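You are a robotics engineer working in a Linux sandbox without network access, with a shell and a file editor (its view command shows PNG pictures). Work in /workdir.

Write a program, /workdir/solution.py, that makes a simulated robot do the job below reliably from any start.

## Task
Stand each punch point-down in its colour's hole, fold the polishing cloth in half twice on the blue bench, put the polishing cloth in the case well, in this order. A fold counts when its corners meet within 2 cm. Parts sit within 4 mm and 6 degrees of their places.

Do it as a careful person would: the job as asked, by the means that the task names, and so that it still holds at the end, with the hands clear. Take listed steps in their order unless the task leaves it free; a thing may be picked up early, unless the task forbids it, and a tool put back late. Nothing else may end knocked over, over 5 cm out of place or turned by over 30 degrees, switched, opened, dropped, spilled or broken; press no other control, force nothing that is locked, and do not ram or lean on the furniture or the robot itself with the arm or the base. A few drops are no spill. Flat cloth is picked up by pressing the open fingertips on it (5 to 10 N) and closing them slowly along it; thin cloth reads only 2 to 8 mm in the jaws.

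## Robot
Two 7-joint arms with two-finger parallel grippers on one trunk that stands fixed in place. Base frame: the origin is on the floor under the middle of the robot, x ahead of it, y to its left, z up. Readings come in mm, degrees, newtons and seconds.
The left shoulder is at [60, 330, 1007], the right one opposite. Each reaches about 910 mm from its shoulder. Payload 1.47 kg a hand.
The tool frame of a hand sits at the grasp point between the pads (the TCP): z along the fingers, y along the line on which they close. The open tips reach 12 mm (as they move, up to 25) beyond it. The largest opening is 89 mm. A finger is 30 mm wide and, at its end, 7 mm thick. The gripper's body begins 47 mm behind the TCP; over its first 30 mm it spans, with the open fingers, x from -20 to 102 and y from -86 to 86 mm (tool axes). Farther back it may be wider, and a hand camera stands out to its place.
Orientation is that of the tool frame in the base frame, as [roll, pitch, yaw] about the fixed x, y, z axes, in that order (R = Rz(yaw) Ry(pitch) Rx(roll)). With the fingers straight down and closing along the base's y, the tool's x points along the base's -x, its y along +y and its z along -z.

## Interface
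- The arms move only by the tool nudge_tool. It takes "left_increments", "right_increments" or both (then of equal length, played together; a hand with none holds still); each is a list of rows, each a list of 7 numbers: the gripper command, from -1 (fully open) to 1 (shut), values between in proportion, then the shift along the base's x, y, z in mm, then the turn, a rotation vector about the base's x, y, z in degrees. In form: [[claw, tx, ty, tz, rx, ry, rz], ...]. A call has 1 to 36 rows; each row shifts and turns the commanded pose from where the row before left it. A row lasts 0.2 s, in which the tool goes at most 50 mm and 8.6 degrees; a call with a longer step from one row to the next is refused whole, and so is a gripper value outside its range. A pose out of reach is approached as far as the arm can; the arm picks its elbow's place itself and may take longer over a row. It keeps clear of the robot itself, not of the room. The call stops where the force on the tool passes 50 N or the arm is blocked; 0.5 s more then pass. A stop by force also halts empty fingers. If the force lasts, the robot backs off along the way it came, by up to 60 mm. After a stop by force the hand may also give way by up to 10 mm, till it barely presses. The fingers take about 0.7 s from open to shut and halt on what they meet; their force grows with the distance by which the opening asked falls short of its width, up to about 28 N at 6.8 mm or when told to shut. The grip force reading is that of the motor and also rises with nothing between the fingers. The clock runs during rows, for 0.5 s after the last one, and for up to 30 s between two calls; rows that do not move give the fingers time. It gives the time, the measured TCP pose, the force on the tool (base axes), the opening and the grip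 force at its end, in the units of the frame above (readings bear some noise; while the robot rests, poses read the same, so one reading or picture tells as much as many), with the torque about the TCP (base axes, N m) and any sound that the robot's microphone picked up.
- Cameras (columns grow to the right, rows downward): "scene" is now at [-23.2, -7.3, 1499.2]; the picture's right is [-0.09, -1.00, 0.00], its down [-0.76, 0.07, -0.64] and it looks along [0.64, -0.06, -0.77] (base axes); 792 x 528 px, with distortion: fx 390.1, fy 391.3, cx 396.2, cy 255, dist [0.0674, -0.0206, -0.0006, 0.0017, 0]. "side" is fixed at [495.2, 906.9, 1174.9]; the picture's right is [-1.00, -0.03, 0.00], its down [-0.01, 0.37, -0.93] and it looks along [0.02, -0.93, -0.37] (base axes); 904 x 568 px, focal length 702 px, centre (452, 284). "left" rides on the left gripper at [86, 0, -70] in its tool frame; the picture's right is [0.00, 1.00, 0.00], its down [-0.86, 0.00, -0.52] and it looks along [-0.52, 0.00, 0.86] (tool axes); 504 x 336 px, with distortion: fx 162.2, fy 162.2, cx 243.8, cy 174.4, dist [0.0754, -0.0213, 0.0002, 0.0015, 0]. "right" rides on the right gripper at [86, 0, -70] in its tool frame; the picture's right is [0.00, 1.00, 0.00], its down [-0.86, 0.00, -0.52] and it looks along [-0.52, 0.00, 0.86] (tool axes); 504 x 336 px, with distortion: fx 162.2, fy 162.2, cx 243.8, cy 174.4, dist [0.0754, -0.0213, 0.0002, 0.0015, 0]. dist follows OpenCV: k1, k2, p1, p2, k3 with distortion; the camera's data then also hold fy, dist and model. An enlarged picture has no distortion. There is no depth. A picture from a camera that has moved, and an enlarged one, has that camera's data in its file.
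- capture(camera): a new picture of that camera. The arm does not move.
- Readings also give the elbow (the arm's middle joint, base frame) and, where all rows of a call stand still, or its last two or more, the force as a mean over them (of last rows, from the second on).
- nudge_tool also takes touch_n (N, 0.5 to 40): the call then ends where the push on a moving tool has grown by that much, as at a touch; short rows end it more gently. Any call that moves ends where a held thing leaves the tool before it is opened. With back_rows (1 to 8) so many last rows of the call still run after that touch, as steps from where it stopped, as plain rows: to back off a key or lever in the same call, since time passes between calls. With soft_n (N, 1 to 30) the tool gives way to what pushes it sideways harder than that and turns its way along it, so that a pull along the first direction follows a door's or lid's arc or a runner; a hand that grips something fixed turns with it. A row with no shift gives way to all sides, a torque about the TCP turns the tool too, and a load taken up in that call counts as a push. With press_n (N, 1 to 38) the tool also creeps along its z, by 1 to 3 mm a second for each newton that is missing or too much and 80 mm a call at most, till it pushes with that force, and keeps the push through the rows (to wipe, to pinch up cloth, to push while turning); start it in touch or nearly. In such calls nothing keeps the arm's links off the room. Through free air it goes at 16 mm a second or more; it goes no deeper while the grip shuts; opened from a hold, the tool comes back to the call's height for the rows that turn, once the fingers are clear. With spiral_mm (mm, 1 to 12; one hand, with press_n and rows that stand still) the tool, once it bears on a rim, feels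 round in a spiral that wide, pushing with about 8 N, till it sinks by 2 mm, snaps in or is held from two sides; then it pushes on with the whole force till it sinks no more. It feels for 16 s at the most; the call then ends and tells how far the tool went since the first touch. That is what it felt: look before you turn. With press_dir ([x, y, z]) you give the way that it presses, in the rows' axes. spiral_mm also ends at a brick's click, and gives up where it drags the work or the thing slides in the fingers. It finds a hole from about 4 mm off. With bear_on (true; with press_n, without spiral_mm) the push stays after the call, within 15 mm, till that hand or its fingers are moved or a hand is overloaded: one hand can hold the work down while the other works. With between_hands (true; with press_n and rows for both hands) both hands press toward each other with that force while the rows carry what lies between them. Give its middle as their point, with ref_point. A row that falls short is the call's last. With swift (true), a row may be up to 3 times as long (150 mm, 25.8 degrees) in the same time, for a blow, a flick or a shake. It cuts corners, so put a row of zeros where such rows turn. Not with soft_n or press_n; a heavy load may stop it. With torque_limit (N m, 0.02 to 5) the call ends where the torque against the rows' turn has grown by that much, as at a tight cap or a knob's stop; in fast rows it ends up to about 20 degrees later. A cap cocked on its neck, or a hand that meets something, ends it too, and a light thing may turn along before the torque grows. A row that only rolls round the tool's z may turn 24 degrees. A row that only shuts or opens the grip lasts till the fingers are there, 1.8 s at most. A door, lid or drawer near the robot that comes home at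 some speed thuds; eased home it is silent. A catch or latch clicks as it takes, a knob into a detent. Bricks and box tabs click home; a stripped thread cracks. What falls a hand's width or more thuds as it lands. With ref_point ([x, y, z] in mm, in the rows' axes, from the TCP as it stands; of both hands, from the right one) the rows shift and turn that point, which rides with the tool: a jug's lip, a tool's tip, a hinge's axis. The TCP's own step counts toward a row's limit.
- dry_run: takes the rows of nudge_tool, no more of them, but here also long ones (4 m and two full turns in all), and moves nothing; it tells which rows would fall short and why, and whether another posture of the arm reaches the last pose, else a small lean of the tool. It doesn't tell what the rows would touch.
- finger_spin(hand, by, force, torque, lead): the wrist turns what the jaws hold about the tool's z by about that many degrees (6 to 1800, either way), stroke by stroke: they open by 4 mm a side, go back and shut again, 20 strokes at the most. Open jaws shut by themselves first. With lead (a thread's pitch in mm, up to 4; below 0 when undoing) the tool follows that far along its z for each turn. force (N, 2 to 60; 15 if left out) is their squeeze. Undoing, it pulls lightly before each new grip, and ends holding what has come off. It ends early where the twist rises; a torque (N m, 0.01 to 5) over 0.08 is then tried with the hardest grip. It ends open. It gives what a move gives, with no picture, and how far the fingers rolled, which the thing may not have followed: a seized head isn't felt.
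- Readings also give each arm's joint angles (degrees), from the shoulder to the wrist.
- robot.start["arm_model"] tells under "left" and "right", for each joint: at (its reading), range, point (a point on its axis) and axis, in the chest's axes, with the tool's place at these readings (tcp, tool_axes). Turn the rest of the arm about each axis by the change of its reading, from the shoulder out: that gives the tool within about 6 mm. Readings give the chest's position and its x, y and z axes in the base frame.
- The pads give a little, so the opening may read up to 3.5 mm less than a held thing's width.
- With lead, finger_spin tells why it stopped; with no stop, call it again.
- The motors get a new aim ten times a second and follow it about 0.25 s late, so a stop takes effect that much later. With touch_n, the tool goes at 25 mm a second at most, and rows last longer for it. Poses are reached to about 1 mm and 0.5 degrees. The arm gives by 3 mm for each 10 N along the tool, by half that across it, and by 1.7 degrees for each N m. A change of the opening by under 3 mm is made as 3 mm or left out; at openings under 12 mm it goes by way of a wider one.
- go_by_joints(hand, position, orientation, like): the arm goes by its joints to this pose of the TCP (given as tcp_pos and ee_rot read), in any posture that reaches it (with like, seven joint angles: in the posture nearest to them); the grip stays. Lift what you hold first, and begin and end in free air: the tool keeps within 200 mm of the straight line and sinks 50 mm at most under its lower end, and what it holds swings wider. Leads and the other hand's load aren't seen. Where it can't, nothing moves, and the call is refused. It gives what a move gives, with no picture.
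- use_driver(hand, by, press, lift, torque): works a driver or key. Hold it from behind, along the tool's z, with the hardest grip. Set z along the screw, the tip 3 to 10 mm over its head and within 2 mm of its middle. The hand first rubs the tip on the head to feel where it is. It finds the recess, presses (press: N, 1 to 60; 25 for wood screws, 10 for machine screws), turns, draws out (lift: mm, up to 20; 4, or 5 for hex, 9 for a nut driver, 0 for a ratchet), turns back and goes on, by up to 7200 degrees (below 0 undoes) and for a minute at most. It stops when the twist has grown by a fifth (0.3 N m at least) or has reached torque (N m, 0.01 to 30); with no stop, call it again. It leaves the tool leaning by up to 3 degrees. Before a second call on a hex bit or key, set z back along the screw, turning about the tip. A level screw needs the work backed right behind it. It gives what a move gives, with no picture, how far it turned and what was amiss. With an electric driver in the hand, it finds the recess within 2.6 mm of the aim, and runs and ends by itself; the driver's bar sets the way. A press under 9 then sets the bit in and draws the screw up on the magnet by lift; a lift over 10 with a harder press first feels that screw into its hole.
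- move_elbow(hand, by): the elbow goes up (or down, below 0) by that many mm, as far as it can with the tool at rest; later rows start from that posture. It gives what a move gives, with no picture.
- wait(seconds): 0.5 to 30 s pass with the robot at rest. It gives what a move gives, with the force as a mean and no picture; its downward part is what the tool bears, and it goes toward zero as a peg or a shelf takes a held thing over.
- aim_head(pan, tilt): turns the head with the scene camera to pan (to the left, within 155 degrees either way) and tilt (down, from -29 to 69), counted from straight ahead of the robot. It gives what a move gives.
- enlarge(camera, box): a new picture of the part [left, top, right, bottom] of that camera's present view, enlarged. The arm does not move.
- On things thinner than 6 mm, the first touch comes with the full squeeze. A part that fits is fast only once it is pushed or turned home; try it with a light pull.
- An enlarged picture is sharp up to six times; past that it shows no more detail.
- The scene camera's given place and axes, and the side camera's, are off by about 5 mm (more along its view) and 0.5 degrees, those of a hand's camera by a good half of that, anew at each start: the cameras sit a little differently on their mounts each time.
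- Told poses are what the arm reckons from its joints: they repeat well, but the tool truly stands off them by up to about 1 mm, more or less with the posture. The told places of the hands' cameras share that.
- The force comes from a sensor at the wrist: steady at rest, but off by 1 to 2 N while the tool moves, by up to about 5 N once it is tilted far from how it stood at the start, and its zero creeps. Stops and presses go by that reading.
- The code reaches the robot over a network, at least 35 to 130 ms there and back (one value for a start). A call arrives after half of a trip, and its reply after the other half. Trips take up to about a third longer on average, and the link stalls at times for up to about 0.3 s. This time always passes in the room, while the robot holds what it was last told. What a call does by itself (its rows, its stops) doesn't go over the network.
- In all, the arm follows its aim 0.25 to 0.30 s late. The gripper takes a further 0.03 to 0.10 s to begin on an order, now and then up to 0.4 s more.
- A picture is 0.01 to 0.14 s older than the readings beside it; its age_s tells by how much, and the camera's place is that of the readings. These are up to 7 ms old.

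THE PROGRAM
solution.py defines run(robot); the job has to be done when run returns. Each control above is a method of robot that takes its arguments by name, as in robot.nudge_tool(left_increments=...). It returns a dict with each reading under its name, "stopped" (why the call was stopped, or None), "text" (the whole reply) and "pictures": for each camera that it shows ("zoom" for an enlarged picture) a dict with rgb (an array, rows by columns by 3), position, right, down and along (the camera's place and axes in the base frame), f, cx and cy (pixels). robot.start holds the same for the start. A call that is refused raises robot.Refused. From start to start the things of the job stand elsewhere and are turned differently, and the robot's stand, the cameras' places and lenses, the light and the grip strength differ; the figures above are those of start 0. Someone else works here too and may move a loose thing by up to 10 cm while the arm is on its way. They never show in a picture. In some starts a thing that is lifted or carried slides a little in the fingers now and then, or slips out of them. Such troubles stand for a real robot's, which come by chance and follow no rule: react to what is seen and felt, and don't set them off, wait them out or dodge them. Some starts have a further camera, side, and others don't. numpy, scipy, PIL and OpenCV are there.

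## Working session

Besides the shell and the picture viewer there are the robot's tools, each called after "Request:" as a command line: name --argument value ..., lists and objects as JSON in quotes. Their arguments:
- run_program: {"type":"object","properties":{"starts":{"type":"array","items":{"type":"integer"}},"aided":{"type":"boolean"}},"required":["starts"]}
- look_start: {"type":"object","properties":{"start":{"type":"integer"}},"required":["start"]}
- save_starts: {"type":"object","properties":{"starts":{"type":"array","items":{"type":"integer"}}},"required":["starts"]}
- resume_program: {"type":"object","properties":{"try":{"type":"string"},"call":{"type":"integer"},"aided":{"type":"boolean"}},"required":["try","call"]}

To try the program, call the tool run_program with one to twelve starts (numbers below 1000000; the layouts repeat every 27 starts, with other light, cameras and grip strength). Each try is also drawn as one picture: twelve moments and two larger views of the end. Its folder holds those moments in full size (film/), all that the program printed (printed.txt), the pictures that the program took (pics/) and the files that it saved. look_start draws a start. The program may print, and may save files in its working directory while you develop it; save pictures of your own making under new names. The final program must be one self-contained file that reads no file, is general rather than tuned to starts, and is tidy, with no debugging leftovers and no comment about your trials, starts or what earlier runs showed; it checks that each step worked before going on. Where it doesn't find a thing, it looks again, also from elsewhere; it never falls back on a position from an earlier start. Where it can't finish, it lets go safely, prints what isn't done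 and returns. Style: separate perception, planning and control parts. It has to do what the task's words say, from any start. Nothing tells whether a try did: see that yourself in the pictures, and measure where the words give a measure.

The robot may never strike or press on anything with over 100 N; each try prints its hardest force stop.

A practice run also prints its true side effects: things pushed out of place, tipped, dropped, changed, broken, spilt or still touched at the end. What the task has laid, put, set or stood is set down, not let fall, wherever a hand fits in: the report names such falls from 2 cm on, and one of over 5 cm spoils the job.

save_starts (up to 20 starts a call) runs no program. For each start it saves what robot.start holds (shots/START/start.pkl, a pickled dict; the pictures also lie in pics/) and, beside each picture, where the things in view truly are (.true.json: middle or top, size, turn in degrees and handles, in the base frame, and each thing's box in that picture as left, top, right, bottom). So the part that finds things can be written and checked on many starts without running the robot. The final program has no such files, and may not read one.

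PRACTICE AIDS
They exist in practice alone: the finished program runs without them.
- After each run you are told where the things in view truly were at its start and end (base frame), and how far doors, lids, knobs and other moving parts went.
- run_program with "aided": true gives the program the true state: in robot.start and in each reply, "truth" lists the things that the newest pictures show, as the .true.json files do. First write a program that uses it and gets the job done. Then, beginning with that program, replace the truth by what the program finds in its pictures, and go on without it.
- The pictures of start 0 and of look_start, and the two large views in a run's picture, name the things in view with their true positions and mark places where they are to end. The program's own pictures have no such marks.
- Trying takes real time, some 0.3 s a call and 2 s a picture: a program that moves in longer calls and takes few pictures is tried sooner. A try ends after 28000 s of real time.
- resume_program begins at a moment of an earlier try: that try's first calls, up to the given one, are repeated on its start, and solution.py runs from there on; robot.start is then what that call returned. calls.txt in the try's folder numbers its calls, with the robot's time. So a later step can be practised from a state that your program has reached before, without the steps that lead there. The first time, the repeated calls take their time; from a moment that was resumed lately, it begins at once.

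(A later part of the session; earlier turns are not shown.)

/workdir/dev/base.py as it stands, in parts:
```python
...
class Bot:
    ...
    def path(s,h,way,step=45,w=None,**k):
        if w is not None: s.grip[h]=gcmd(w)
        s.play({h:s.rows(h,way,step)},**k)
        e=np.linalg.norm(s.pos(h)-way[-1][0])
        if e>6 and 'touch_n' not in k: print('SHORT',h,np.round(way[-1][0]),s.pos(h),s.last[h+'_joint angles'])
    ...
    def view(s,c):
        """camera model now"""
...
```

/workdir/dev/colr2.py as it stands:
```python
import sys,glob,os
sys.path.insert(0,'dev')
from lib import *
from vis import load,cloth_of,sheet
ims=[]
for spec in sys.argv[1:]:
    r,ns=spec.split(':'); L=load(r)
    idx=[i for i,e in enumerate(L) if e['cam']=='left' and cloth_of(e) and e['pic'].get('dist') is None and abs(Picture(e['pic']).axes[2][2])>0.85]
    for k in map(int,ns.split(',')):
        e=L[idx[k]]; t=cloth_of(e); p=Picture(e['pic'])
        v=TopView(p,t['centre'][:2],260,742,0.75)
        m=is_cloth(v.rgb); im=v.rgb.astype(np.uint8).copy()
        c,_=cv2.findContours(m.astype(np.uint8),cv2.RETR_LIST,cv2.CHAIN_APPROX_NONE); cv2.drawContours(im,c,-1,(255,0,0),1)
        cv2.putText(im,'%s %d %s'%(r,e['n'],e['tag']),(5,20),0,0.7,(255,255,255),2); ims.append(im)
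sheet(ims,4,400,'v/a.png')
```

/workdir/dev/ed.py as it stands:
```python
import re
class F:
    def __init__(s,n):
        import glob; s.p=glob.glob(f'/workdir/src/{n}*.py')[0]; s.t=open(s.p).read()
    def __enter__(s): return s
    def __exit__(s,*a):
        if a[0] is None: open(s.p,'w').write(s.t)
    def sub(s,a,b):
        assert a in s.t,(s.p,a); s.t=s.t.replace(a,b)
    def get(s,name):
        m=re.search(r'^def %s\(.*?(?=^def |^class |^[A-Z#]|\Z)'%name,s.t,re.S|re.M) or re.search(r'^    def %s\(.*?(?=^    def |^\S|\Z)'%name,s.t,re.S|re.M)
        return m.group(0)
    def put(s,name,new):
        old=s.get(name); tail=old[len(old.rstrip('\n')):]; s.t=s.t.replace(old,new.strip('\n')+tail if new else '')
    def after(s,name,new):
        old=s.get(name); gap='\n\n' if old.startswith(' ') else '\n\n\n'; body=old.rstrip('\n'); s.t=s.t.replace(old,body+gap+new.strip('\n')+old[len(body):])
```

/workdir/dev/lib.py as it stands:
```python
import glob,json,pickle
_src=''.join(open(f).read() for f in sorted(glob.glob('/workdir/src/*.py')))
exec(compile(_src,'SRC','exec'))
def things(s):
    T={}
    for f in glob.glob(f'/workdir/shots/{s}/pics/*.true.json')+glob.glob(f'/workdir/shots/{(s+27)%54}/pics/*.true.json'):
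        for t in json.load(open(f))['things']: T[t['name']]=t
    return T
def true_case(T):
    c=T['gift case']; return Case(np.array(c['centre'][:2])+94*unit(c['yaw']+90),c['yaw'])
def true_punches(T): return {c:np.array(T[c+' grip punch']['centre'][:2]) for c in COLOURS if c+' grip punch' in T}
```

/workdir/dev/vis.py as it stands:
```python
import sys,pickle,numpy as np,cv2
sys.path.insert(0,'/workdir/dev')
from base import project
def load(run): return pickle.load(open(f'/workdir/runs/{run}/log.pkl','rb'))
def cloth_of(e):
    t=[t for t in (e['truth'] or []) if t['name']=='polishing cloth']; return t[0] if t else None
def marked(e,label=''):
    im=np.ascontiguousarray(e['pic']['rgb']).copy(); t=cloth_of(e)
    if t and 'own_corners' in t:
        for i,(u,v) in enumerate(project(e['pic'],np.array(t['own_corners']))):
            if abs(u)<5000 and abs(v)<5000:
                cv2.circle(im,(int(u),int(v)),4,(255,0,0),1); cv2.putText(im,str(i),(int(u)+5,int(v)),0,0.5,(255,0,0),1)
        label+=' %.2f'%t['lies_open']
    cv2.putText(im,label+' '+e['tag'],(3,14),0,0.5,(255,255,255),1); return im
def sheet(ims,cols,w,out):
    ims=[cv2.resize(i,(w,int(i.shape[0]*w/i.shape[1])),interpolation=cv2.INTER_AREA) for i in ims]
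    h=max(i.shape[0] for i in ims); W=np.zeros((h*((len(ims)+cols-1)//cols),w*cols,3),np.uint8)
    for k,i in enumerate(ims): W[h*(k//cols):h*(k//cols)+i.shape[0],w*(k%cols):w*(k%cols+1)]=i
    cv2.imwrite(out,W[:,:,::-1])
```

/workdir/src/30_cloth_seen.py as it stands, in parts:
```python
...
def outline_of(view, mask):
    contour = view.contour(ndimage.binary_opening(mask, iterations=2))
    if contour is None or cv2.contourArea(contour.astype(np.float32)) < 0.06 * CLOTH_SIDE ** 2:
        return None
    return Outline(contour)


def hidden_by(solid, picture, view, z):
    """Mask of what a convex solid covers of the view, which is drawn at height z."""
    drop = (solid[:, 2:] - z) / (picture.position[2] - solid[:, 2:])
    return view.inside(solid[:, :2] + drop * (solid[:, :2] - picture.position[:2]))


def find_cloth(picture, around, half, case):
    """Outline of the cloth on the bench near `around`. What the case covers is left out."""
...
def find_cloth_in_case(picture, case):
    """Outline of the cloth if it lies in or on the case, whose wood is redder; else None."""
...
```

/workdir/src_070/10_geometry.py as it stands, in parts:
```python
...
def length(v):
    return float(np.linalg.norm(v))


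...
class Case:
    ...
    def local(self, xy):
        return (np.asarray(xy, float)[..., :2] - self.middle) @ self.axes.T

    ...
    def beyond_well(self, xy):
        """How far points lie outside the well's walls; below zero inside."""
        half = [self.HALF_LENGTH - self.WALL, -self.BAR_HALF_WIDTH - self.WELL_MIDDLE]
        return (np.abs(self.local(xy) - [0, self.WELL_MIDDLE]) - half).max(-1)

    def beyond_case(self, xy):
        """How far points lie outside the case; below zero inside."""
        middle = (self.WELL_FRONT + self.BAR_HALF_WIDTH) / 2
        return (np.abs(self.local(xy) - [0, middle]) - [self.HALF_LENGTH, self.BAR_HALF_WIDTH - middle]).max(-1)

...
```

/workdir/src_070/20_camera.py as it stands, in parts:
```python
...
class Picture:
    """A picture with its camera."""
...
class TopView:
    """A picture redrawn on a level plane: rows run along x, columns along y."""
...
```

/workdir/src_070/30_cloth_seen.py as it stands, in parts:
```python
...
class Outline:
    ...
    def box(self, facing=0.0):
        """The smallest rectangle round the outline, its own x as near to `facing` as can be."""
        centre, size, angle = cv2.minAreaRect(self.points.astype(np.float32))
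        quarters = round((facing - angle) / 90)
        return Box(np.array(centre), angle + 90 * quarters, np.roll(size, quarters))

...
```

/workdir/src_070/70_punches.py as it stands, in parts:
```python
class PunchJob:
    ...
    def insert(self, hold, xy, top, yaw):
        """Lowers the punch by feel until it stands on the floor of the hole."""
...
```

View /workdir/v/a.png

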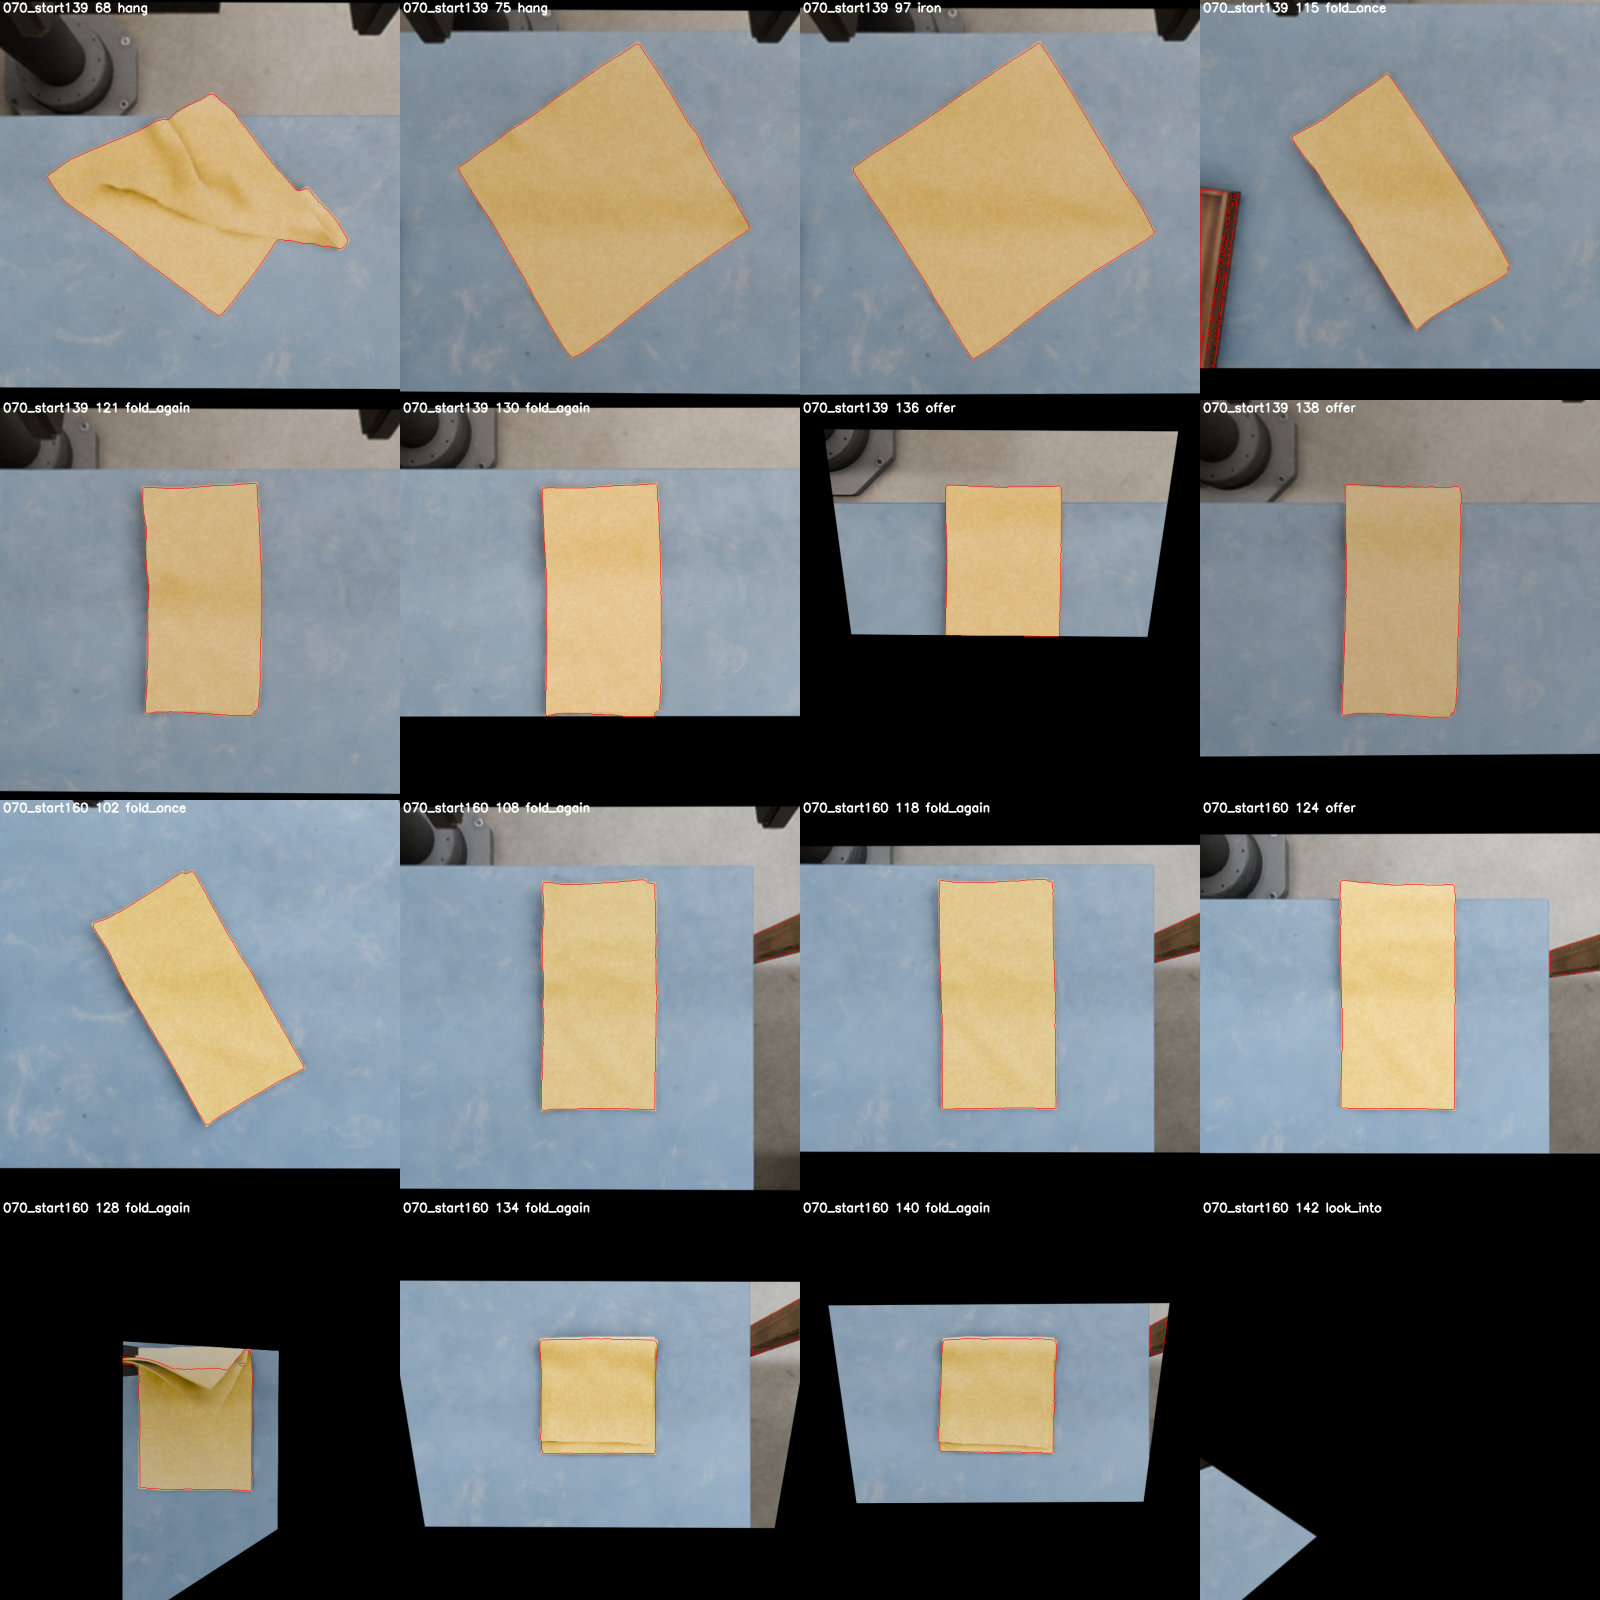

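```bash
cd /workdir; python - <<'E'
import sys; sys.path.insert(0,'dev')
from ed import F
with F('30') as f:
    f.put('is_cloth','''
def is_cloth(view, least_green=0.62):
    """Mask of what is yellow, judged against the cloth's own shade, which glare can make pale.
    Sloping parts shine almost white, and count where they border on the yellow."""
    r, g, b = np.moveaxis(cv2.GaussianBlur(view.rgb, (0, 0), 0.8), -1, 0)
    yellow = (g - b - 4) / (g + 1) * (g > least_green * r)
    plain = yellow > 0.17
    if not plain.any():
        return plain
    core = ndimage.binary_opening(yellow > np.clip(0.5 * np.median(yellow[plain]), 0.12, 0.25))
    shining = (yellow > 0.02) & (r > 0.92 * np.median(r[plain]))
    return ndimage.binary_dilation(core, iterations=int(np.ceil(9 / view.cell)), mask=shining)
''')
    f.sub("is_cloth(view.rgb) & ~covered","is_cloth(view) & ~covered")
    f.sub('''    red, green, _ = np.moveaxis(cv2.GaussianBlur(view.rgb, (0, 0), 1.0), -1, 0)
    mask = is_cloth(view.rgb) & (green > 0.73 * red)
''','')
    f.sub("outline_of(view, mask & ~hidden_by(label","outline_of(view, is_cloth(view, 0.73) & ~hidden_by(label")
E
grep -n is_cloth src/*.py; sed -i 's/is_cloth(v.rgb)/is_cloth(v)/' dev/colr2.py
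cat > dev/cmp.py <<'E'
import sys,glob,os
sys.path.insert(0,'dev')
import lib as N
from lib import *
from vis import load,cloth_of,sheet
O={}; exec(''.join(open(f).read() for f in sorted(glob.glob('/workdir/src_070/*.py'))),O)
def one(r):
    L=load(r); case=None; out=[]
    for e in L:
        for t in e['truth'] or []:
            if t['name']=='gift case': case=true_case({'gift case':t})
        t=cloth_of(e)
        if not t or case is None or e['pic'].get('dist') is not None or e['cam']=='scene': continue
        p=Picture(e['pic'])
        if abs(p.axes[2][2])<0.85: continue
        K=np.array(t['own_corners']); D=sorted(length(K[i]-K[j]) for i in range(4) for j in range(i))
        if e['tag']=='look_into':
            a=O['find_cloth_in_case'](p,case); b=find_cloth_in_case(p,case)
            if a is None and b is None: continue
            kind='well'
        else:
            if e['tag'] not in('hang','iron','fold_once','fold_again','offer'): continue
            kind='flat' if t['lies_open']>.95 else 'quarter' if D[-1]<35 else 'half' if D[1]<30 else None
            if not kind: continue
            c=np.array(t['centre'][:2]); a=O['find_cloth'](p,c,260,case); b=find_cloth(p,c,260,case)
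        f=lambda o: 'None' if o is None else '%s %.3f'%(np.sort(o.box().size).round(1),o.area/o.box().size.prod())
        out.append((kind,r,e['n'],e['tag'],f(a),f(b),None if a is None or b is None else (np.sort(b.box().size)-np.sort(a.box().size),b.area/b.box().size.prod()-a.area/a.box().size.prod())))
    return out
if __name__=='__main__':
    from multiprocessing import Pool
    runs=sorted(os.path.basename(p) for p in glob.glob('runs/070*')+glob.glob('runs/067*')+glob.glob('runs/064*')+glob.glob('runs/057*'))
    R=sum(Pool(3).map(one,runs),[])
    for kind in('flat','half','quarter','well'):
        X=[x for x in R if x[0]==kind]; d=np.array([[*x[6][0],x[6][1]] for x in X if x[6]])
        print(kind,len(X),'median change',np.median(d,0).round(3))
        for x in X:
            if x[6] is None or abs(x[6][0]).max()>3 or abs(x[6][1])>0.012 or kind=='well': print('  ',*x[1:6])
E
nproc; time python dev/cmp.py
```

```text
src/30_cloth_seen.py:3:def is_cloth(view, least_green=0.62):
src/30_cloth_seen.py:90:    return outline_of(view, is_cloth(view) & ~covered)
src/30_cloth_seen.py:97:    cloth = outline_of(view, is_cloth(view, 0.73) & ~hidden_by(label, picture, view, HOLE_FLOOR + 4))
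2
flat 48 median change [ 0.728  1.758 -0.   ]
   057_start99 200 hang [293.4 299.5] 0.937 [293.6 303.1] 0.935
   064_start119 242 hang [288.7 302.8] 0.926 [289.6 306.3] 0.924
   064_start119 264 iron [293.7 297.5] 0.950 [294.6 300.8] 0.949
   064_start121 208 iron [297.5 298.2] 0.956 [297.1 301.8] 0.954
   064_start121 393 hang [297.5 298.4] 0.934 [296.8 302.5] 0.931
   064_start133 188 hang [295.6 296.7] 0.931 [295.1 302.6] 0.931
   064_start133 210 iron [293.9 297. ] 0.957 [296.1 300.5] 0.955
   067_start148 58 iron [300.6 303.7] 0.960 [301.8 306.9] 0.956
   067_start160 49 hang [289.4 297.8] 0.928 [293.9 299.7] 0.928
   067_start160 71 iron [293.1 293.8] 0.951 [295.3 299.1] 0.949
   070_start139 75 hang [291.3 298. ] 0.921 [296.2 300.1] 0.923
   070_start139 97 iron [292.6 296.7] 0.944 [298.4 298.9] 0.947
   070_start145 72 iron [293.4 300.1] 0.953 [296.9 297.4] 0.953
   070_start160 62 hang [291.7 292.4] 0.959 [294.5 296.6] 0.962
   070_start160 84 iron [292.1 292.6] 0.969 [294.8 296.2] 0.970
   070_start160 257 hang [291.9 295.4] 0.917 [293.3 300.7] 0.918
   070_start160 279 iron [290.8 295.7] 0.944 [296.6 297.1] 0.944
half 133 median change [1.193 1.382 0.003]
   057_start88 361 offer [150.  287.5] 0.961 [151.4 291.6] 0.961
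   057_start88 365 fold_again [174.9 185.1] 0.804 [174.9 185.2] 0.819
   064_start108 316 offer [149.3 290.1] 0.944 [150.2 293.3] 0.953
   064_start117 457 offer [150.3 290.5] 0.936 [151.7 293.8] 0.943
   064_start119 288 fold_again [149.1 300.3] 0.938 [152.3 303. ] 0.943
   064_start119 304 offer [148.7 278.9] 0.945 [151.4 293.5] 0.954
   064_start119 314 fold_again [163.8 194.8] 0.779 [165.4 202.7] 0.779
   064_start119 319 fold_again [167.3 193.8] 0.782 [168.8 199.3] 0.777
   064_start119 325 hang [164.8 198.8] 0.777 [168.1 201.2] 0.775
   064_start119 344 offer [147.8 269.8] 0.958 [150.2 286.6] 0.960
   064_start119 348 fold_again [173.6 179.7] 0.818 [173.2 181. ] 0.834
   064_start119 360 fold_again [149.3 152.5] 0.937 [150.  155.7] 0.939
   064_start119 368 offer [149.5 150.4] 0.918 [150.7 153. ] 0.951
   064_start121 248 offer [150.6 289.8] 0.944 [152.5 298.4] 0.949
   064_start121 253 fold_again [172.7 178.2] 0.833 [177.7 178.6] 0.848
   064_start121 455 offer [151.1 282.9] 0.948 [153.1 291.6] 0.952
   064_start121 459 fold_again [177.7 179.7] 0.796 [178.1 180.7] 0.837
   064_start121 560 fold_again [179.8 187.3] 0.743 [180.5 188.3] 0.765
   064_start121 720 offer [149.3 299.7] 0.934 [151.  301.1] 0.947
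   064_start122 244 offer [150.1 291.2] 0.972 [151.3 295.7] 0.966
   064_start122 249 fold_again [176.3 176.6] 0.808 [176.3 194. ] 0.802
   064_start133 234 fold_again [148.1 297.7] 0.941 [152.  300.5] 0.948
   064_start133 244 fold_again [149.3 297.1] 0.951 [152.7 299.7] 0.957
   064_start133 250 offer [148.3 276.1] 0.925 [152.  293.3] 0.954
   064_start133 358 fold_again [146.8 150.8] 0.944 [151.4 152.8] 0.959
   064_start133 364 fold_again [148.2 152.1] 0.933 [152.1 153.4] 0.955
   067_start147 106 offer [151.1 291.2] 0.962 [151.5 294.5] 0.966
   067_start147 110 fold_again [173.3 178.5] 0.832 [173.6 184.3] 0.857
   067_start148 98 offer [153.3 293.2] 0.942 [155.3 304.3] 0.947
   067_start148 102 fold_again [175.5 185.9] 0.812 [176.7 187.3] 0.862
   067_start160 94 fold_again [146.6 294.7] 0.847 [150.9 299.5] 0.952
   067_start160 104 fold_again [147.3 293.4] 0.835 [151. 298.] 0.958
   067_start160 110 offer [145.9 259.4] 0.821 [149.7 287.4] 0.959
   067_start160 114 fold_again [167.9 169.4] 0.816 [168.4 179.3] 0.855
   070_start139 115 fold_once [150.1 299.5] 0.948 [153.8 302.7] 0.957
   070_start139 121 fold_again [145.3 191.7] 0.855 [153.3 302.2] 0.940
   070_start139 130 fold_again [133.2 147.2] 0.870 [152.8 302.2] 0.959
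   070_start139 136 offer [148.6 193.7] 0.951 [151.  195.8] 0.977
   070_start139 138 offer [ 94.  144.4] 0.733 [152.3 300.7] 0.961
   070_start139 142 fold_again [119.6 171.3] 0.669 [123.6 172.6] 0.759
   070_start139 148 fold_again [149.4 293.8] 0.865 [151.3 298. ] 0.943
   070_start139 150 fold_again [148.2 292.7] 0.695 [151.4 299.2] 0.938
   070_start139 156 fold_again [150.6 262.6] 0.935 [151.6 263.6] 0.978
   070_start139 158 fold_again [148.1 260.8] 0.720 [151.4 297.1] 0.953
   070_start139 164 hang [147.9 293.3] 0.892 [151.5 298.9] 0.965
   070_start144 124 offer [151.2 292.6] 0.961 [151.8 296.9] 0.962
   070_start145 115 fold_again [172.5 178. ] 0.843 [172.5 178. ] 0.867
   070_start146 111 offer [150.4 286.7] 0.961 [151.3 291.2] 0.962
   070_start146 115 fold_again [177.  177.7] 0.774 [177.4 178.8] 0.802
   070_start160 102 fold_once [147.7 297.3] 0.966 [150.7 301. ] 0.968
   070_start160 108 fold_again [145.7 292.9] 0.775 [149.2 300.1] 0.963
   070_start160 118 fold_again [146.5 295.2] 0.815 [150.1 298.6] 0.972
   070_start160 124 offer [145.6 277. ] 0.666 [150.  297.5] 0.967
   070_start160 128 fold_again [167.3 175.3] 0.681 [168.1 184.8] 0.816
   070_start160 295 fold_once [147.7 297.4] 0.957 [150.5 301.1] 0.960
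quarter 81 median change [7.610e-01 1.225e+00 1.000e-03]
   064_start121 259 fold_again [153.2 153.4] 0.956 [154.  156.6] 0.954
   064_start121 566 fold_again [145.2 154.5] 0.915 [148.7 155.5] 0.918
   064_start121 572 fold_again [147.2 153.5] 0.916 [150.3 154.5] 0.916
   064_start121 580 offer [144.8 154.6] 0.914 [148.4 155.9] 0.918
   064_start121 745 offer [148.9 150.7] 0.954 [150.5 152.7] 0.968
   064_start133 260 fold_again [148.8 149.5] 0.965 [151.4 152.8] 0.971
   064_start133 266 fold_again [149.8 150.2] 0.962 [151.7 153.5] 0.966
   067_start160 120 fold_again [146. 148.] 0.943 [149.5 151.9] 0.980
   067_start160 126 fold_again [145.9 148.6] 0.943 [149.7 151.6] 0.979
   067_start160 132 hang [146.6 147.1] 0.899 [149.4 151.2] 0.981
   067_start160 139 hang [147.8 148.7] 0.958 [149.8 152. ] 0.978
   067_start160 145 hang [146.5 147.8] 0.901 [149.3 153.4] 0.976
   067_start160 152 hang [147.7 148.8] 0.955 [149.7 151.9] 0.973
   067_start160 158 hang [145.2 149.9] 0.719 [149.8 154.2] 0.966
   067_start160 168 hang [136.  147.9] 0.816 [151.5 152.5] 0.926
   067_start160 174 hang [144.  148.1] 0.803 [148.3 150.1] 0.962
   067_start160 188 hang [145.9 148.8] 0.962 [148.9 153.5] 0.962
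   070_start160 134 fold_again [145.3 151.9] 0.935 [151.5 152.8] 0.970
   070_start160 140 fold_again [141.5 148.3] 0.958 [150.5 151.5] 0.968
   070_start160 148 offer [132.6 149.3] 0.958 [136.2 150.8] 0.965
   070_start160 154 offer [126.9 149.3] 0.964 [130.3 150.5] 0.973
well 120 median change [0.007 0.001 0.   ]
   057_start88 8 look_into None [156.6 277.3] 0.747
   057_start88 22 look_into None [122.6 277.7] 0.601
   057_start88 164 look_into None [119.8 276.3] 0.709
   057_start88 172 look_into None [121.6 277.1] 0.662
   057_start88 249 look_into None [118.8 275.9] 0.707
   057_start88 255 look_into None [171.9 277.6] 0.652
   057_start88 404 look_into [148.7 154.1] 0.949 [148.5 154.2] 0.947
   057_start88 406 look_into [148.4 154.4] 0.945 [148.1 154.5] 0.944
   057_start93 8 look_into None [165.6 283.3] 0.610
   057_start93 149 look_into None [170.5 279.5] 0.646
   057_start93 273 look_into [154.2 156. ] 0.953 [153.3 156.2] 0.955
   057_start93 275 look_into [153.3 156. ] 0.956 [152.6 156.1] 0.957
   057_start99 8 look_into None [174.  205.7] 0.694
   057_start99 154 look_into None [176.7 215.2] 0.720
   057_start99 297 look_into [155.3 157.1] 0.945 [155.2 156.1] 0.950
   057_start99 299 look_into [155.  157.2] 0.945 [155.  156.3] 0.948
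   064_start108 334 look_into None [175.6 260.8] 0.594
   064_start108 353 look_into [155.5 158.6] 0.948 [155.4 158.5] 0.948
   064_start108 355 look_into [155.5 158.5] 0.949 [155.5 158.5] 0.949
   064_start117 8 look_into None [104.3 244.6] 0.261
   064_start117 22 look_into None [108.  228.1] 0.448
   064_start117 150 look_into None [133.5 208.5] 0.414
   064_start117 156 look_into None [127.2 309.7] 0.397
   064_start117 306 look_into None [129.9 302.7] 0.481
   064_start117 332 look_into [170.6 191.9] 0.783 [168.9 193.9] 0.790
   064_start117 334 look_into [169.  193.6] 0.784 [169.7 193.4] 0.789
   064_start117 349 look_into None [ 85.6 259.5] 0.485
   064_start117 351 look_into None [ 96.  258.2] 0.405
   064_start117 475 look_into None [128.8 296.5] 0.460
   064_start117 503 look_into [158. 159.] 0.952 [157.8 159. ] 0.952
   064_start117 505 look_into [158.5 159.1] 0.950 [158.3 158.6] 0.952
   064_start119 8 look_into None [153.1 177.2] 0.673
   064_start119 22 look_into None [144.1 177.5] 0.760
   064_start119 42 look_into None [152.4 178.3] 0.794
   064_start119 159 look_into None [145.8 192.6] 0.709
   064_start119 167 look_into None [146.3 176.4] 0.748
   064_start119 201 look_into None [145.7 177.8] 0.758
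   064_start119 207 look_into None [153.6 178.4] 0.704
   064_start119 362 look_into None [154.2 177.9] 0.678
   064_start119 381 look_into [152.7 156.2] 0.947 [152.5 156.3] 0.948
   064_start119 383 look_into [153.1 156.4] 0.948 [153.1 156.4] 0.949
   064_start121 8 look_into None [177.2 278. ] 0.693
   064_start121 22 look_into None [ 98.1 278.9] 0.500
   064_start121 154 look_into None [179.2 275.9] 0.681
   064_start121 267 look_into None [178.9 279.6] 0.683
   064_start121 286 look_into [161.2 163. ] 0.933 [162.2 163. ] 0.932
   064_start121 288 look_into [161.3 162.8] 0.934 [162.5 162.6] 0.935
   064_start121 304 look_into None [178.5 279. ] 0.649
   064_start121 306 look_into None [178.7 280.2] 0.676
   064_start121 473 look_into None [178.8 278.4] 0.671
   064_start121 492 look_into [158.9 163. ] 0.939 [160.9 163.5] 0.930
   064_start121 494 look_into [158.9 162.9] 0.942 [159.5 163.2] 0.940
   064_start121 510 look_into None [180.6 279.8] 0.658
   064_start121 512 look_into None [177.3 281.8] 0.668
   064_start121 574 look_into None [178.5 280.1] 0.674
   064_start121 592 look_into [156.3 171.3] 0.881 [156.6 173.1] 0.879
   064_start121 594 look_into [156.  171.7] 0.880 [156.3 173.1] 0.881
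   064_start121 606 look_into [135.6 223.1] 0.656 [178.5 180.9] 0.658
   064_start121 608 look_into [136.  223.4] 0.653 [163.3 200.9] 0.652
   064_start121 623 look_into None [179.  277.9] 0.664
   064_start121 625 look_into None [178.3 277.8] 0.696
   064_start121 738 look_into None [178.1 280.4] 0.652
   064_start121 757 look_into [155.7 159. ] 0.950 [155.9 162.1] 0.940
   064_start121 759 look_into [155.2 158.6] 0.954 [155.7 160.2] 0.951
   064_start122 8 look_into None [149.  220.1] 0.432
   064_start122 22 look_into None [180.  200.2] 0.550
   064_start122 143 look_into None [169.8 223.2] 0.528
   064_start122 151 look_into None [162.2 257.4] 0.443
   064_start122 263 look_into None [117.2 230.9] 0.529
   064_start122 282 look_into [156.5 160.8] 0.956 [156.6 160.8] 0.954
   064_start122 284 look_into [157.9 160.7] 0.949 [157.8 160.7] 0.947
   064_start133 268 look_into None [147.1 157.7] 0.451
   064_start133 294 look_into [166.6 179.2] 0.833 [167.5 179.5] 0.835
   064_start133 296 look_into [166.2 179.2] 0.836 [167.4 178.7] 0.838
   064_start133 366 look_into None [143.6 153.9] 0.493
   064_start133 392 look_into [152.6 157.4] 0.933 [154.9 158.4] 0.934
   064_start133 394 look_into [152.4 157.8] 0.932 [154.6 158.8] 0.933
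   067_start135 124 look_into None [129.7 166.7] 0.588
   067_start135 143 look_into [153.3 156. ] 0.957 [152.8 155.8] 0.960
   067_start135 145 look_into [153.2 156.9] 0.949 [153.1 156.2] 0.952
   067_start147 7 look_into None [157.4 279.1] 0.626
   067_start147 18 look_into None [145.8 282.1] 0.614
   067_start147 124 look_into None [159.6 279.2] 0.626
   067_start147 143 look_into [156.2 158.7] 0.946 [156.2 158.5] 0.946
   067_start147 145 look_into [156.3 159.1] 0.944 [156.2 159. ] 0.944
   067_start148 116 look_into None [166.3 270.4] 0.522
   067_start148 135 look_into [158.3 160.4] 0.930 [158.7 160.7] 0.930
   067_start148 137 look_into [158.  160.2] 0.931 [158.6 160.6] 0.929
   067_start148 147 look_into [157.8 159.2] 0.942 [158.2 159.5] 0.942
   067_start148 149 look_into [157.9 159.2] 0.942 [158.4 159.6] 0.941
   067_start148 160 look_into [158.  159.5] 0.945 [158.8 160.1] 0.940
   067_start148 162 look_into [157.7 159.5] 0.945 [158.3 159.9] 0.944
   067_start148 173 look_into [157.2 159.6] 0.944 [157.7 159.9] 0.943
   067_start148 175 look_into [157.2 159.6] 0.943 [157.5 159.9] 0.943
   067_start149 7 look_into None [ 76.7 172.2] 0.482
   067_start149 18 look_into None [117.7 224.6] 0.524
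   067_start149 128 look_into None [ 94.8 178.9] 0.436
   067_start149 152 look_into [154.1 159.8] 0.956 [153.8 159.7] 0.955
   067_start149 154 look_into [153.7 160.1] 0.955 [153.6 159.6] 0.956
   070_start142 7 look_into None [ 84.4 262.2] 0.616
   070_start142 18 look_into None [101.6 270. ] 0.542
   070_start142 142 look_into None [104.3 270.7] 0.591
   070_start142 169 look_into [151.9 155.8] 0.965 [151.8 155.6] 0.966
   070_start142 171 look_into [151.6 156.3] 0.963 [151.9 155.9] 0.963
   070_start144 142 look_into None [ 94.2 227.3] 0.358
   070_start144 172 look_into [153.  155.9] 0.965 [152.8 155.7] 0.965
   070_start144 174 look_into [152.7 156.3] 0.966 [152.2 156.6] 0.965
   070_start145 7 look_into None [101.8 152.4] 0.605
   070_start145 18 look_into None [ 51.1 340.7] 0.762
   070_start145 129 look_into None [ 51.1 341.8] 0.789
   070_start145 156 look_into [157.1 158. ] 0.945 [157.  157.7] 0.945
   070_start145 158 look_into [156.2 158. ] 0.952 [155.8 158. ] 0.953
   070_start146 7 look_into None [118.5 178.1] 0.554
   070_start146 18 look_into None [159.3 179.6] 0.499
   070_start146 129 look_into None [125.7 202.2] 0.510
   070_start146 148 look_into [154.9 157.2] 0.960 [154.9 156.7] 0.961
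   070_start146 150 look_into [154.9 156.5] 0.962 [154.9 156.5] 0.961
   070_start160 142 look_into None [122.7 167. ] 0.604
   070_start160 169 look_into [174.5 232. ] 0.676 [171.1 238.2] 0.682
   070_start160 171 look_into [174.5 231.5] 0.677 [171.9 237.2] 0.680
real	0m28.721s
user	0m47.712s
sys	0m8.082s
```

```bash
cd /workdir; cat > dev/hue.py <<'E'
import sys,glob,os
sys.path.insert(0,'dev')
from lib import *
from vis import load,cloth_of,sheet
runs=sorted(os.path.basename(p) for p in glob.glob('runs/070*')+glob.glob('runs/067*')+glob.glob('runs/064*')+glob.glob('runs/057*')+glob.glob('runs/054*'))
def st(rgb):
    r,g,b=cv2.GaussianBlur(rgb,(0,0),0.8).reshape(-1,3).T; y=(g-b-4)/(g+1); k=y>0.1
    return (g-b)[k]/np.maximum((r-b)[k],1), y[k], (g/np.maximum(r,1))[k], g[k]
for r in runs:
    L=load(r); case=None; W=[];C=[]
    for e in L:
        for t in e['truth'] or []:
            if t['name']=='gift case': case=true_case({'gift case':t})
        t=cloth_of(e)
        if case is None or e['tag']!='look_into': continue
        p=Picture(e['pic'])
        if t and case.beyond_case(np.array(t['centre'][:2]))<150:
            if case.beyond_well(np.array(t['centre'][:2]))<-40: C.append(st(TopView(p,t['centre'][:2],45,750,0.75).rgb))
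        else:
            v=TopView(p,case.well,200,750,0.75); m=(case.beyond_case(v.xy)<15)&(case.local(v.xy)[...,1]<-25); W.append(st(v.rgb*m[...,None]))
    f=lambda X,ps: ' | '.join(str(np.percentile(np.concatenate([x[i] for x in X]),ps).round(2)) for i in range(3)) if X else ''
    print(r,'WOOD',f(W,[50,99]),'  CLOTH',f(C,[1,50]))
E
python dev/hue.py
```

```text
054_start54 WOOD    CLOTH 
054_start60 WOOD    CLOTH 
054_start62 WOOD    CLOTH 
057_start88 WOOD    CLOTH [0.71 0.73] | [0.54 0.62] | [0.77 0.81]
057_start93 WOOD    CLOTH [0.7  0.72] | [0.57 0.65] | [0.77 0.79]
057_start99 WOOD [0.41 0.44] | [0.2  0.43] | [0.72 0.83]   CLOTH [0.7  0.71] | [0.47 0.5 ] | [0.8  0.82]
064_start108 WOOD [0.4  0.49] | [0.16 0.37] | [0.75 0.85]   CLOTH [0.76 0.78] | [0.51 0.59] | [0.81 0.85]
064_start117 WOOD [0.36 0.41] | [0.17 0.42] | [0.72 0.79]   CLOTH [0.67 0.71] | [0.47 0.58] | [0.74 0.8 ]
064_start119 WOOD [0.43 0.47] | [0.26 0.51] | [0.7  0.84]   CLOTH [0.69 0.71] | [0.45 0.57] | [0.76 0.8 ]
064_start121 WOOD [0.42 0.47] | [0.18 0.47] | [0.76 0.85]   CLOTH [0.71 0.75] | [0.28 0.5 ] | [0.77 0.85]
064_start122 WOOD [0.39 0.46] | [0.17 0.38] | [0.73 0.82]   CLOTH [0.73 0.74] | [0.59 0.68] | [0.77 0.8 ]
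064_start133 WOOD [0.36 0.4 ] | [0.16 0.33] | [0.72 0.79]   CLOTH [0.68 0.69] | [0.38 0.45] | [0.79 0.82]
067_start135 WOOD [0.36 0.42] | [0.17 0.39] | [0.71 0.79]   CLOTH [0.68 0.71] | [0.55 0.68] | [0.74 0.77]
067_start144 WOOD [0.36 0.42] | [0.16 0.42] | [0.71 0.77]   CLOTH 
067_start147 WOOD [0.38 0.42] | [0.15 0.42] | [0.76 0.81]   CLOTH [0.72 0.72] | [0.56 0.6 ] | [0.78 0.8 ]
067_start148 WOOD [0.38 0.41] | [0.18 0.44] | [0.72 0.81]   CLOTH [0.66 0.67] | [0.39 0.46] | [0.79 0.81]
067_start149 WOOD [0.37 0.44] | [0.16 0.35] | [0.73 0.8 ]   CLOTH [0.73 0.75] | [0.59 0.67] | [0.78 0.81]
067_start160 WOOD [0.38 0.41] | [0.17 0.35] | [0.72 0.8 ]   CLOTH 
070_start139 WOOD [0.38 0.42] | [0.2  0.45] | [0.7  0.82]   CLOTH 
070_start142 WOOD [0.37 0.41] | [0.16 0.37] | [0.72 0.8 ]   CLOTH [0.66 0.68] | [0.53 0.6 ] | [0.75 0.77]
070_start144 WOOD [0.36 0.42] | [0.16 0.41] | [0.71 0.77]   CLOTH [0.7  0.72] | [0.59 0.67] | [0.75 0.78]
070_start145 WOOD [0.46 0.49] | [0.28 0.52] | [0.7  0.85]   CLOTH [0.71 0.73] | [0.57 0.69] | [0.75 0.79]
070_start146 WOOD [0.42 0.44] | [0.21 0.36] | [0.72 0.84]   CLOTH [0.74 0.76] | [0.55 0.68] | [0.79 0.81]
070_start160 WOOD [0.38 0.42] | [0.18 0.36] | [0.72 0.81]   CLOTH [0.68 0.71] | [0.28 0.49] | [0.77 0.82]
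```

```bash
cd /workdir; python - <<'E'
import sys; sys.path.insert(0,'dev')
from ed import F
with F('30') as f:
    f.sub('def is_cloth(view, least_green=0.62):','def is_cloth(view):')
    f.sub('* (g > least_green * r)','* (g - b > 0.58 * (r - b))')
    f.sub('is_cloth(view, 0.73)','is_cloth(view)')
    f.sub('"""Mask of what is yellow, judged against the cloth\'s own shade, which glare can make pale.\n    Sloping','"""Mask of what is yellow (wood is redder), judged against the cloth\'s own shade, which glare can make pale.\n    Sloping')
    f.sub('in or on the case, whose wood is redder; else None','in or on the case; else None')
E
python dev/cmp.py | awk '/^well/{p=1} /^(flat|half|quarter)/{print} p'
```

```text
flat 48 median change [ 0.746  1.758 -0.   ]
half 133 median change [1.193 1.381 0.003]
quarter 81 median change [7.490e-01 1.225e+00 1.000e-03]
well 54 median change [-0.375 -0.875  0.003]
   057_start88 404 look_into [148.7 154.1] 0.949 [151.9 152.2] 0.950
   057_start88 406 look_into [148.4 154.4] 0.945 [151.8 152.9] 0.945
   057_start93 273 look_into [154.2 156. ] 0.953 [153.  154.2] 0.962
   057_start93 275 look_into [153.3 156. ] 0.956 [153.3 154.4] 0.957
   057_start99 297 look_into [155.3 157.1] 0.945 [154.2 156.4] 0.949
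   057_start99 299 look_into [155.  157.2] 0.945 [153.8 157.3] 0.948
   064_start108 353 look_into [155.5 158.6] 0.948 [155.5 158.2] 0.947
   064_start108 355 look_into [155.5 158.5] 0.949 [155.5 158.4] 0.945
   064_start117 332 look_into [170.6 191.9] 0.783 [168.  193.1] 0.796
   064_start117 334 look_into [169.  193.6] 0.784 [167.9 193. ] 0.797
   064_start117 503 look_into [158. 159.] 0.952 [157.6 158.3] 0.957
   064_start117 505 look_into [158.5 159.1] 0.950 [157.6 157.8] 0.959
   064_start119 381 look_into [152.7 156.2] 0.947 [152.7 157.3] 0.956
   064_start119 383 look_into [153.1 156.4] 0.948 [152.5 157.4] 0.959
   064_start121 286 look_into [161.2 163. ] 0.933 [159.8 164. ] 0.931
   064_start121 288 look_into [161.3 162.8] 0.934 [159.9 163.6] 0.933
   064_start121 492 look_into [158.9 163. ] 0.939 [157.6 162.1] 0.943
   064_start121 494 look_into [158.9 162.9] 0.942 [157.7 162.1] 0.943
   064_start121 592 look_into [156.3 171.3] 0.881 [154.4 170.9] 0.888
   064_start121 594 look_into [156.  171.7] 0.880 [154.2 170.7] 0.890
   064_start121 606 look_into [135.6 223.1] 0.656 [138.9 221.8] 0.669
   064_start121 608 look_into [136.  223.4] 0.653 [138.4 222.3] 0.670
   064_start121 757 look_into [155.7 159. ] 0.950 [155.3 158.1] 0.952
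   064_start121 759 look_into [155.2 158.6] 0.954 [155.3 157.7] 0.952
   064_start122 282 look_into [156.5 160.8] 0.956 [156.8 159.6] 0.959
   064_start122 284 look_into [157.9 160.7] 0.949 [156.7 159.6] 0.959
   064_start133 294 look_into [166.6 179.2] 0.833 [166.9 180.3] 0.831
   064_start133 296 look_into [166.2 179.2] 0.836 [166.8 180. ] 0.832
   064_start133 392 look_into [152.6 157.4] 0.933 [154.2 157.8] 0.940
   064_start133 394 look_into [152.4 157.8] 0.932 [154.  157.9] 0.940
   067_start135 143 look_into [153.3 156. ] 0.957 [154.  155.1] 0.959
   067_start135 145 look_into [153.2 156.9] 0.949 [153.7 155.3] 0.958
   067_start147 143 look_into [156.2 158.7] 0.946 [156.2 156.6] 0.957
   067_start147 145 look_into [156.3 159.1] 0.944 [155.9 156.8] 0.959
   067_start148 135 look_into [158.3 160.4] 0.930 [156.3 158.9] 0.932
   067_start148 137 look_into [158.  160.2] 0.931 [156.3 158.6] 0.932
   067_start148 147 look_into [157.8 159.2] 0.942 [155.9 157.2] 0.946
   067_start148 149 look_into [157.9 159.2] 0.942 [156.  157.6] 0.945
   067_start148 160 look_into [158.  159.5] 0.945 [156.2 157.9] 0.945
   067_start148 162 look_into [157.7 159.5] 0.945 [156.2 157.7] 0.946
   067_start148 173 look_into [157.2 159.6] 0.944 [155.7 157.7] 0.944
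   067_start148 175 look_into [157.2 159.6] 0.943 [155.6 157.9] 0.943
   067_start149 152 look_into [154.1 159.8] 0.956 [153.9 159.2] 0.961
   067_start149 154 look_into [153.7 160.1] 0.955 [154.2 158.9] 0.959
   070_start142 169 look_into [151.9 155.8] 0.965 [152.6 155.9] 0.966
   070_start142 171 look_into [151.6 156.3] 0.963 [152.2 155.9] 0.968
   070_start144 172 look_into [153.  155.9] 0.965 [152.8 155.6] 0.972
   070_start144 174 look_into [152.7 156.3] 0.966 [152.2 155.4] 0.976
   070_start145 156 look_into [157.1 158. ] 0.945 [157.6 158.3] 0.956
   070_start145 158 look_into [156.2 158. ] 0.952 [157.3 159.1] 0.954
   070_start146 148 look_into [154.9 157.2] 0.960 [155.4 155.9] 0.973
   070_start146 150 look_into [154.9 156.5] 0.962 [155.5 155.9] 0.972
   070_start160 169 look_into [174.5 232. ] 0.676 [174.  233.6] 0.679
   070_start160 171 look_into [174.5 231.5] 0.677 [173.7 233.6] 0.679
```

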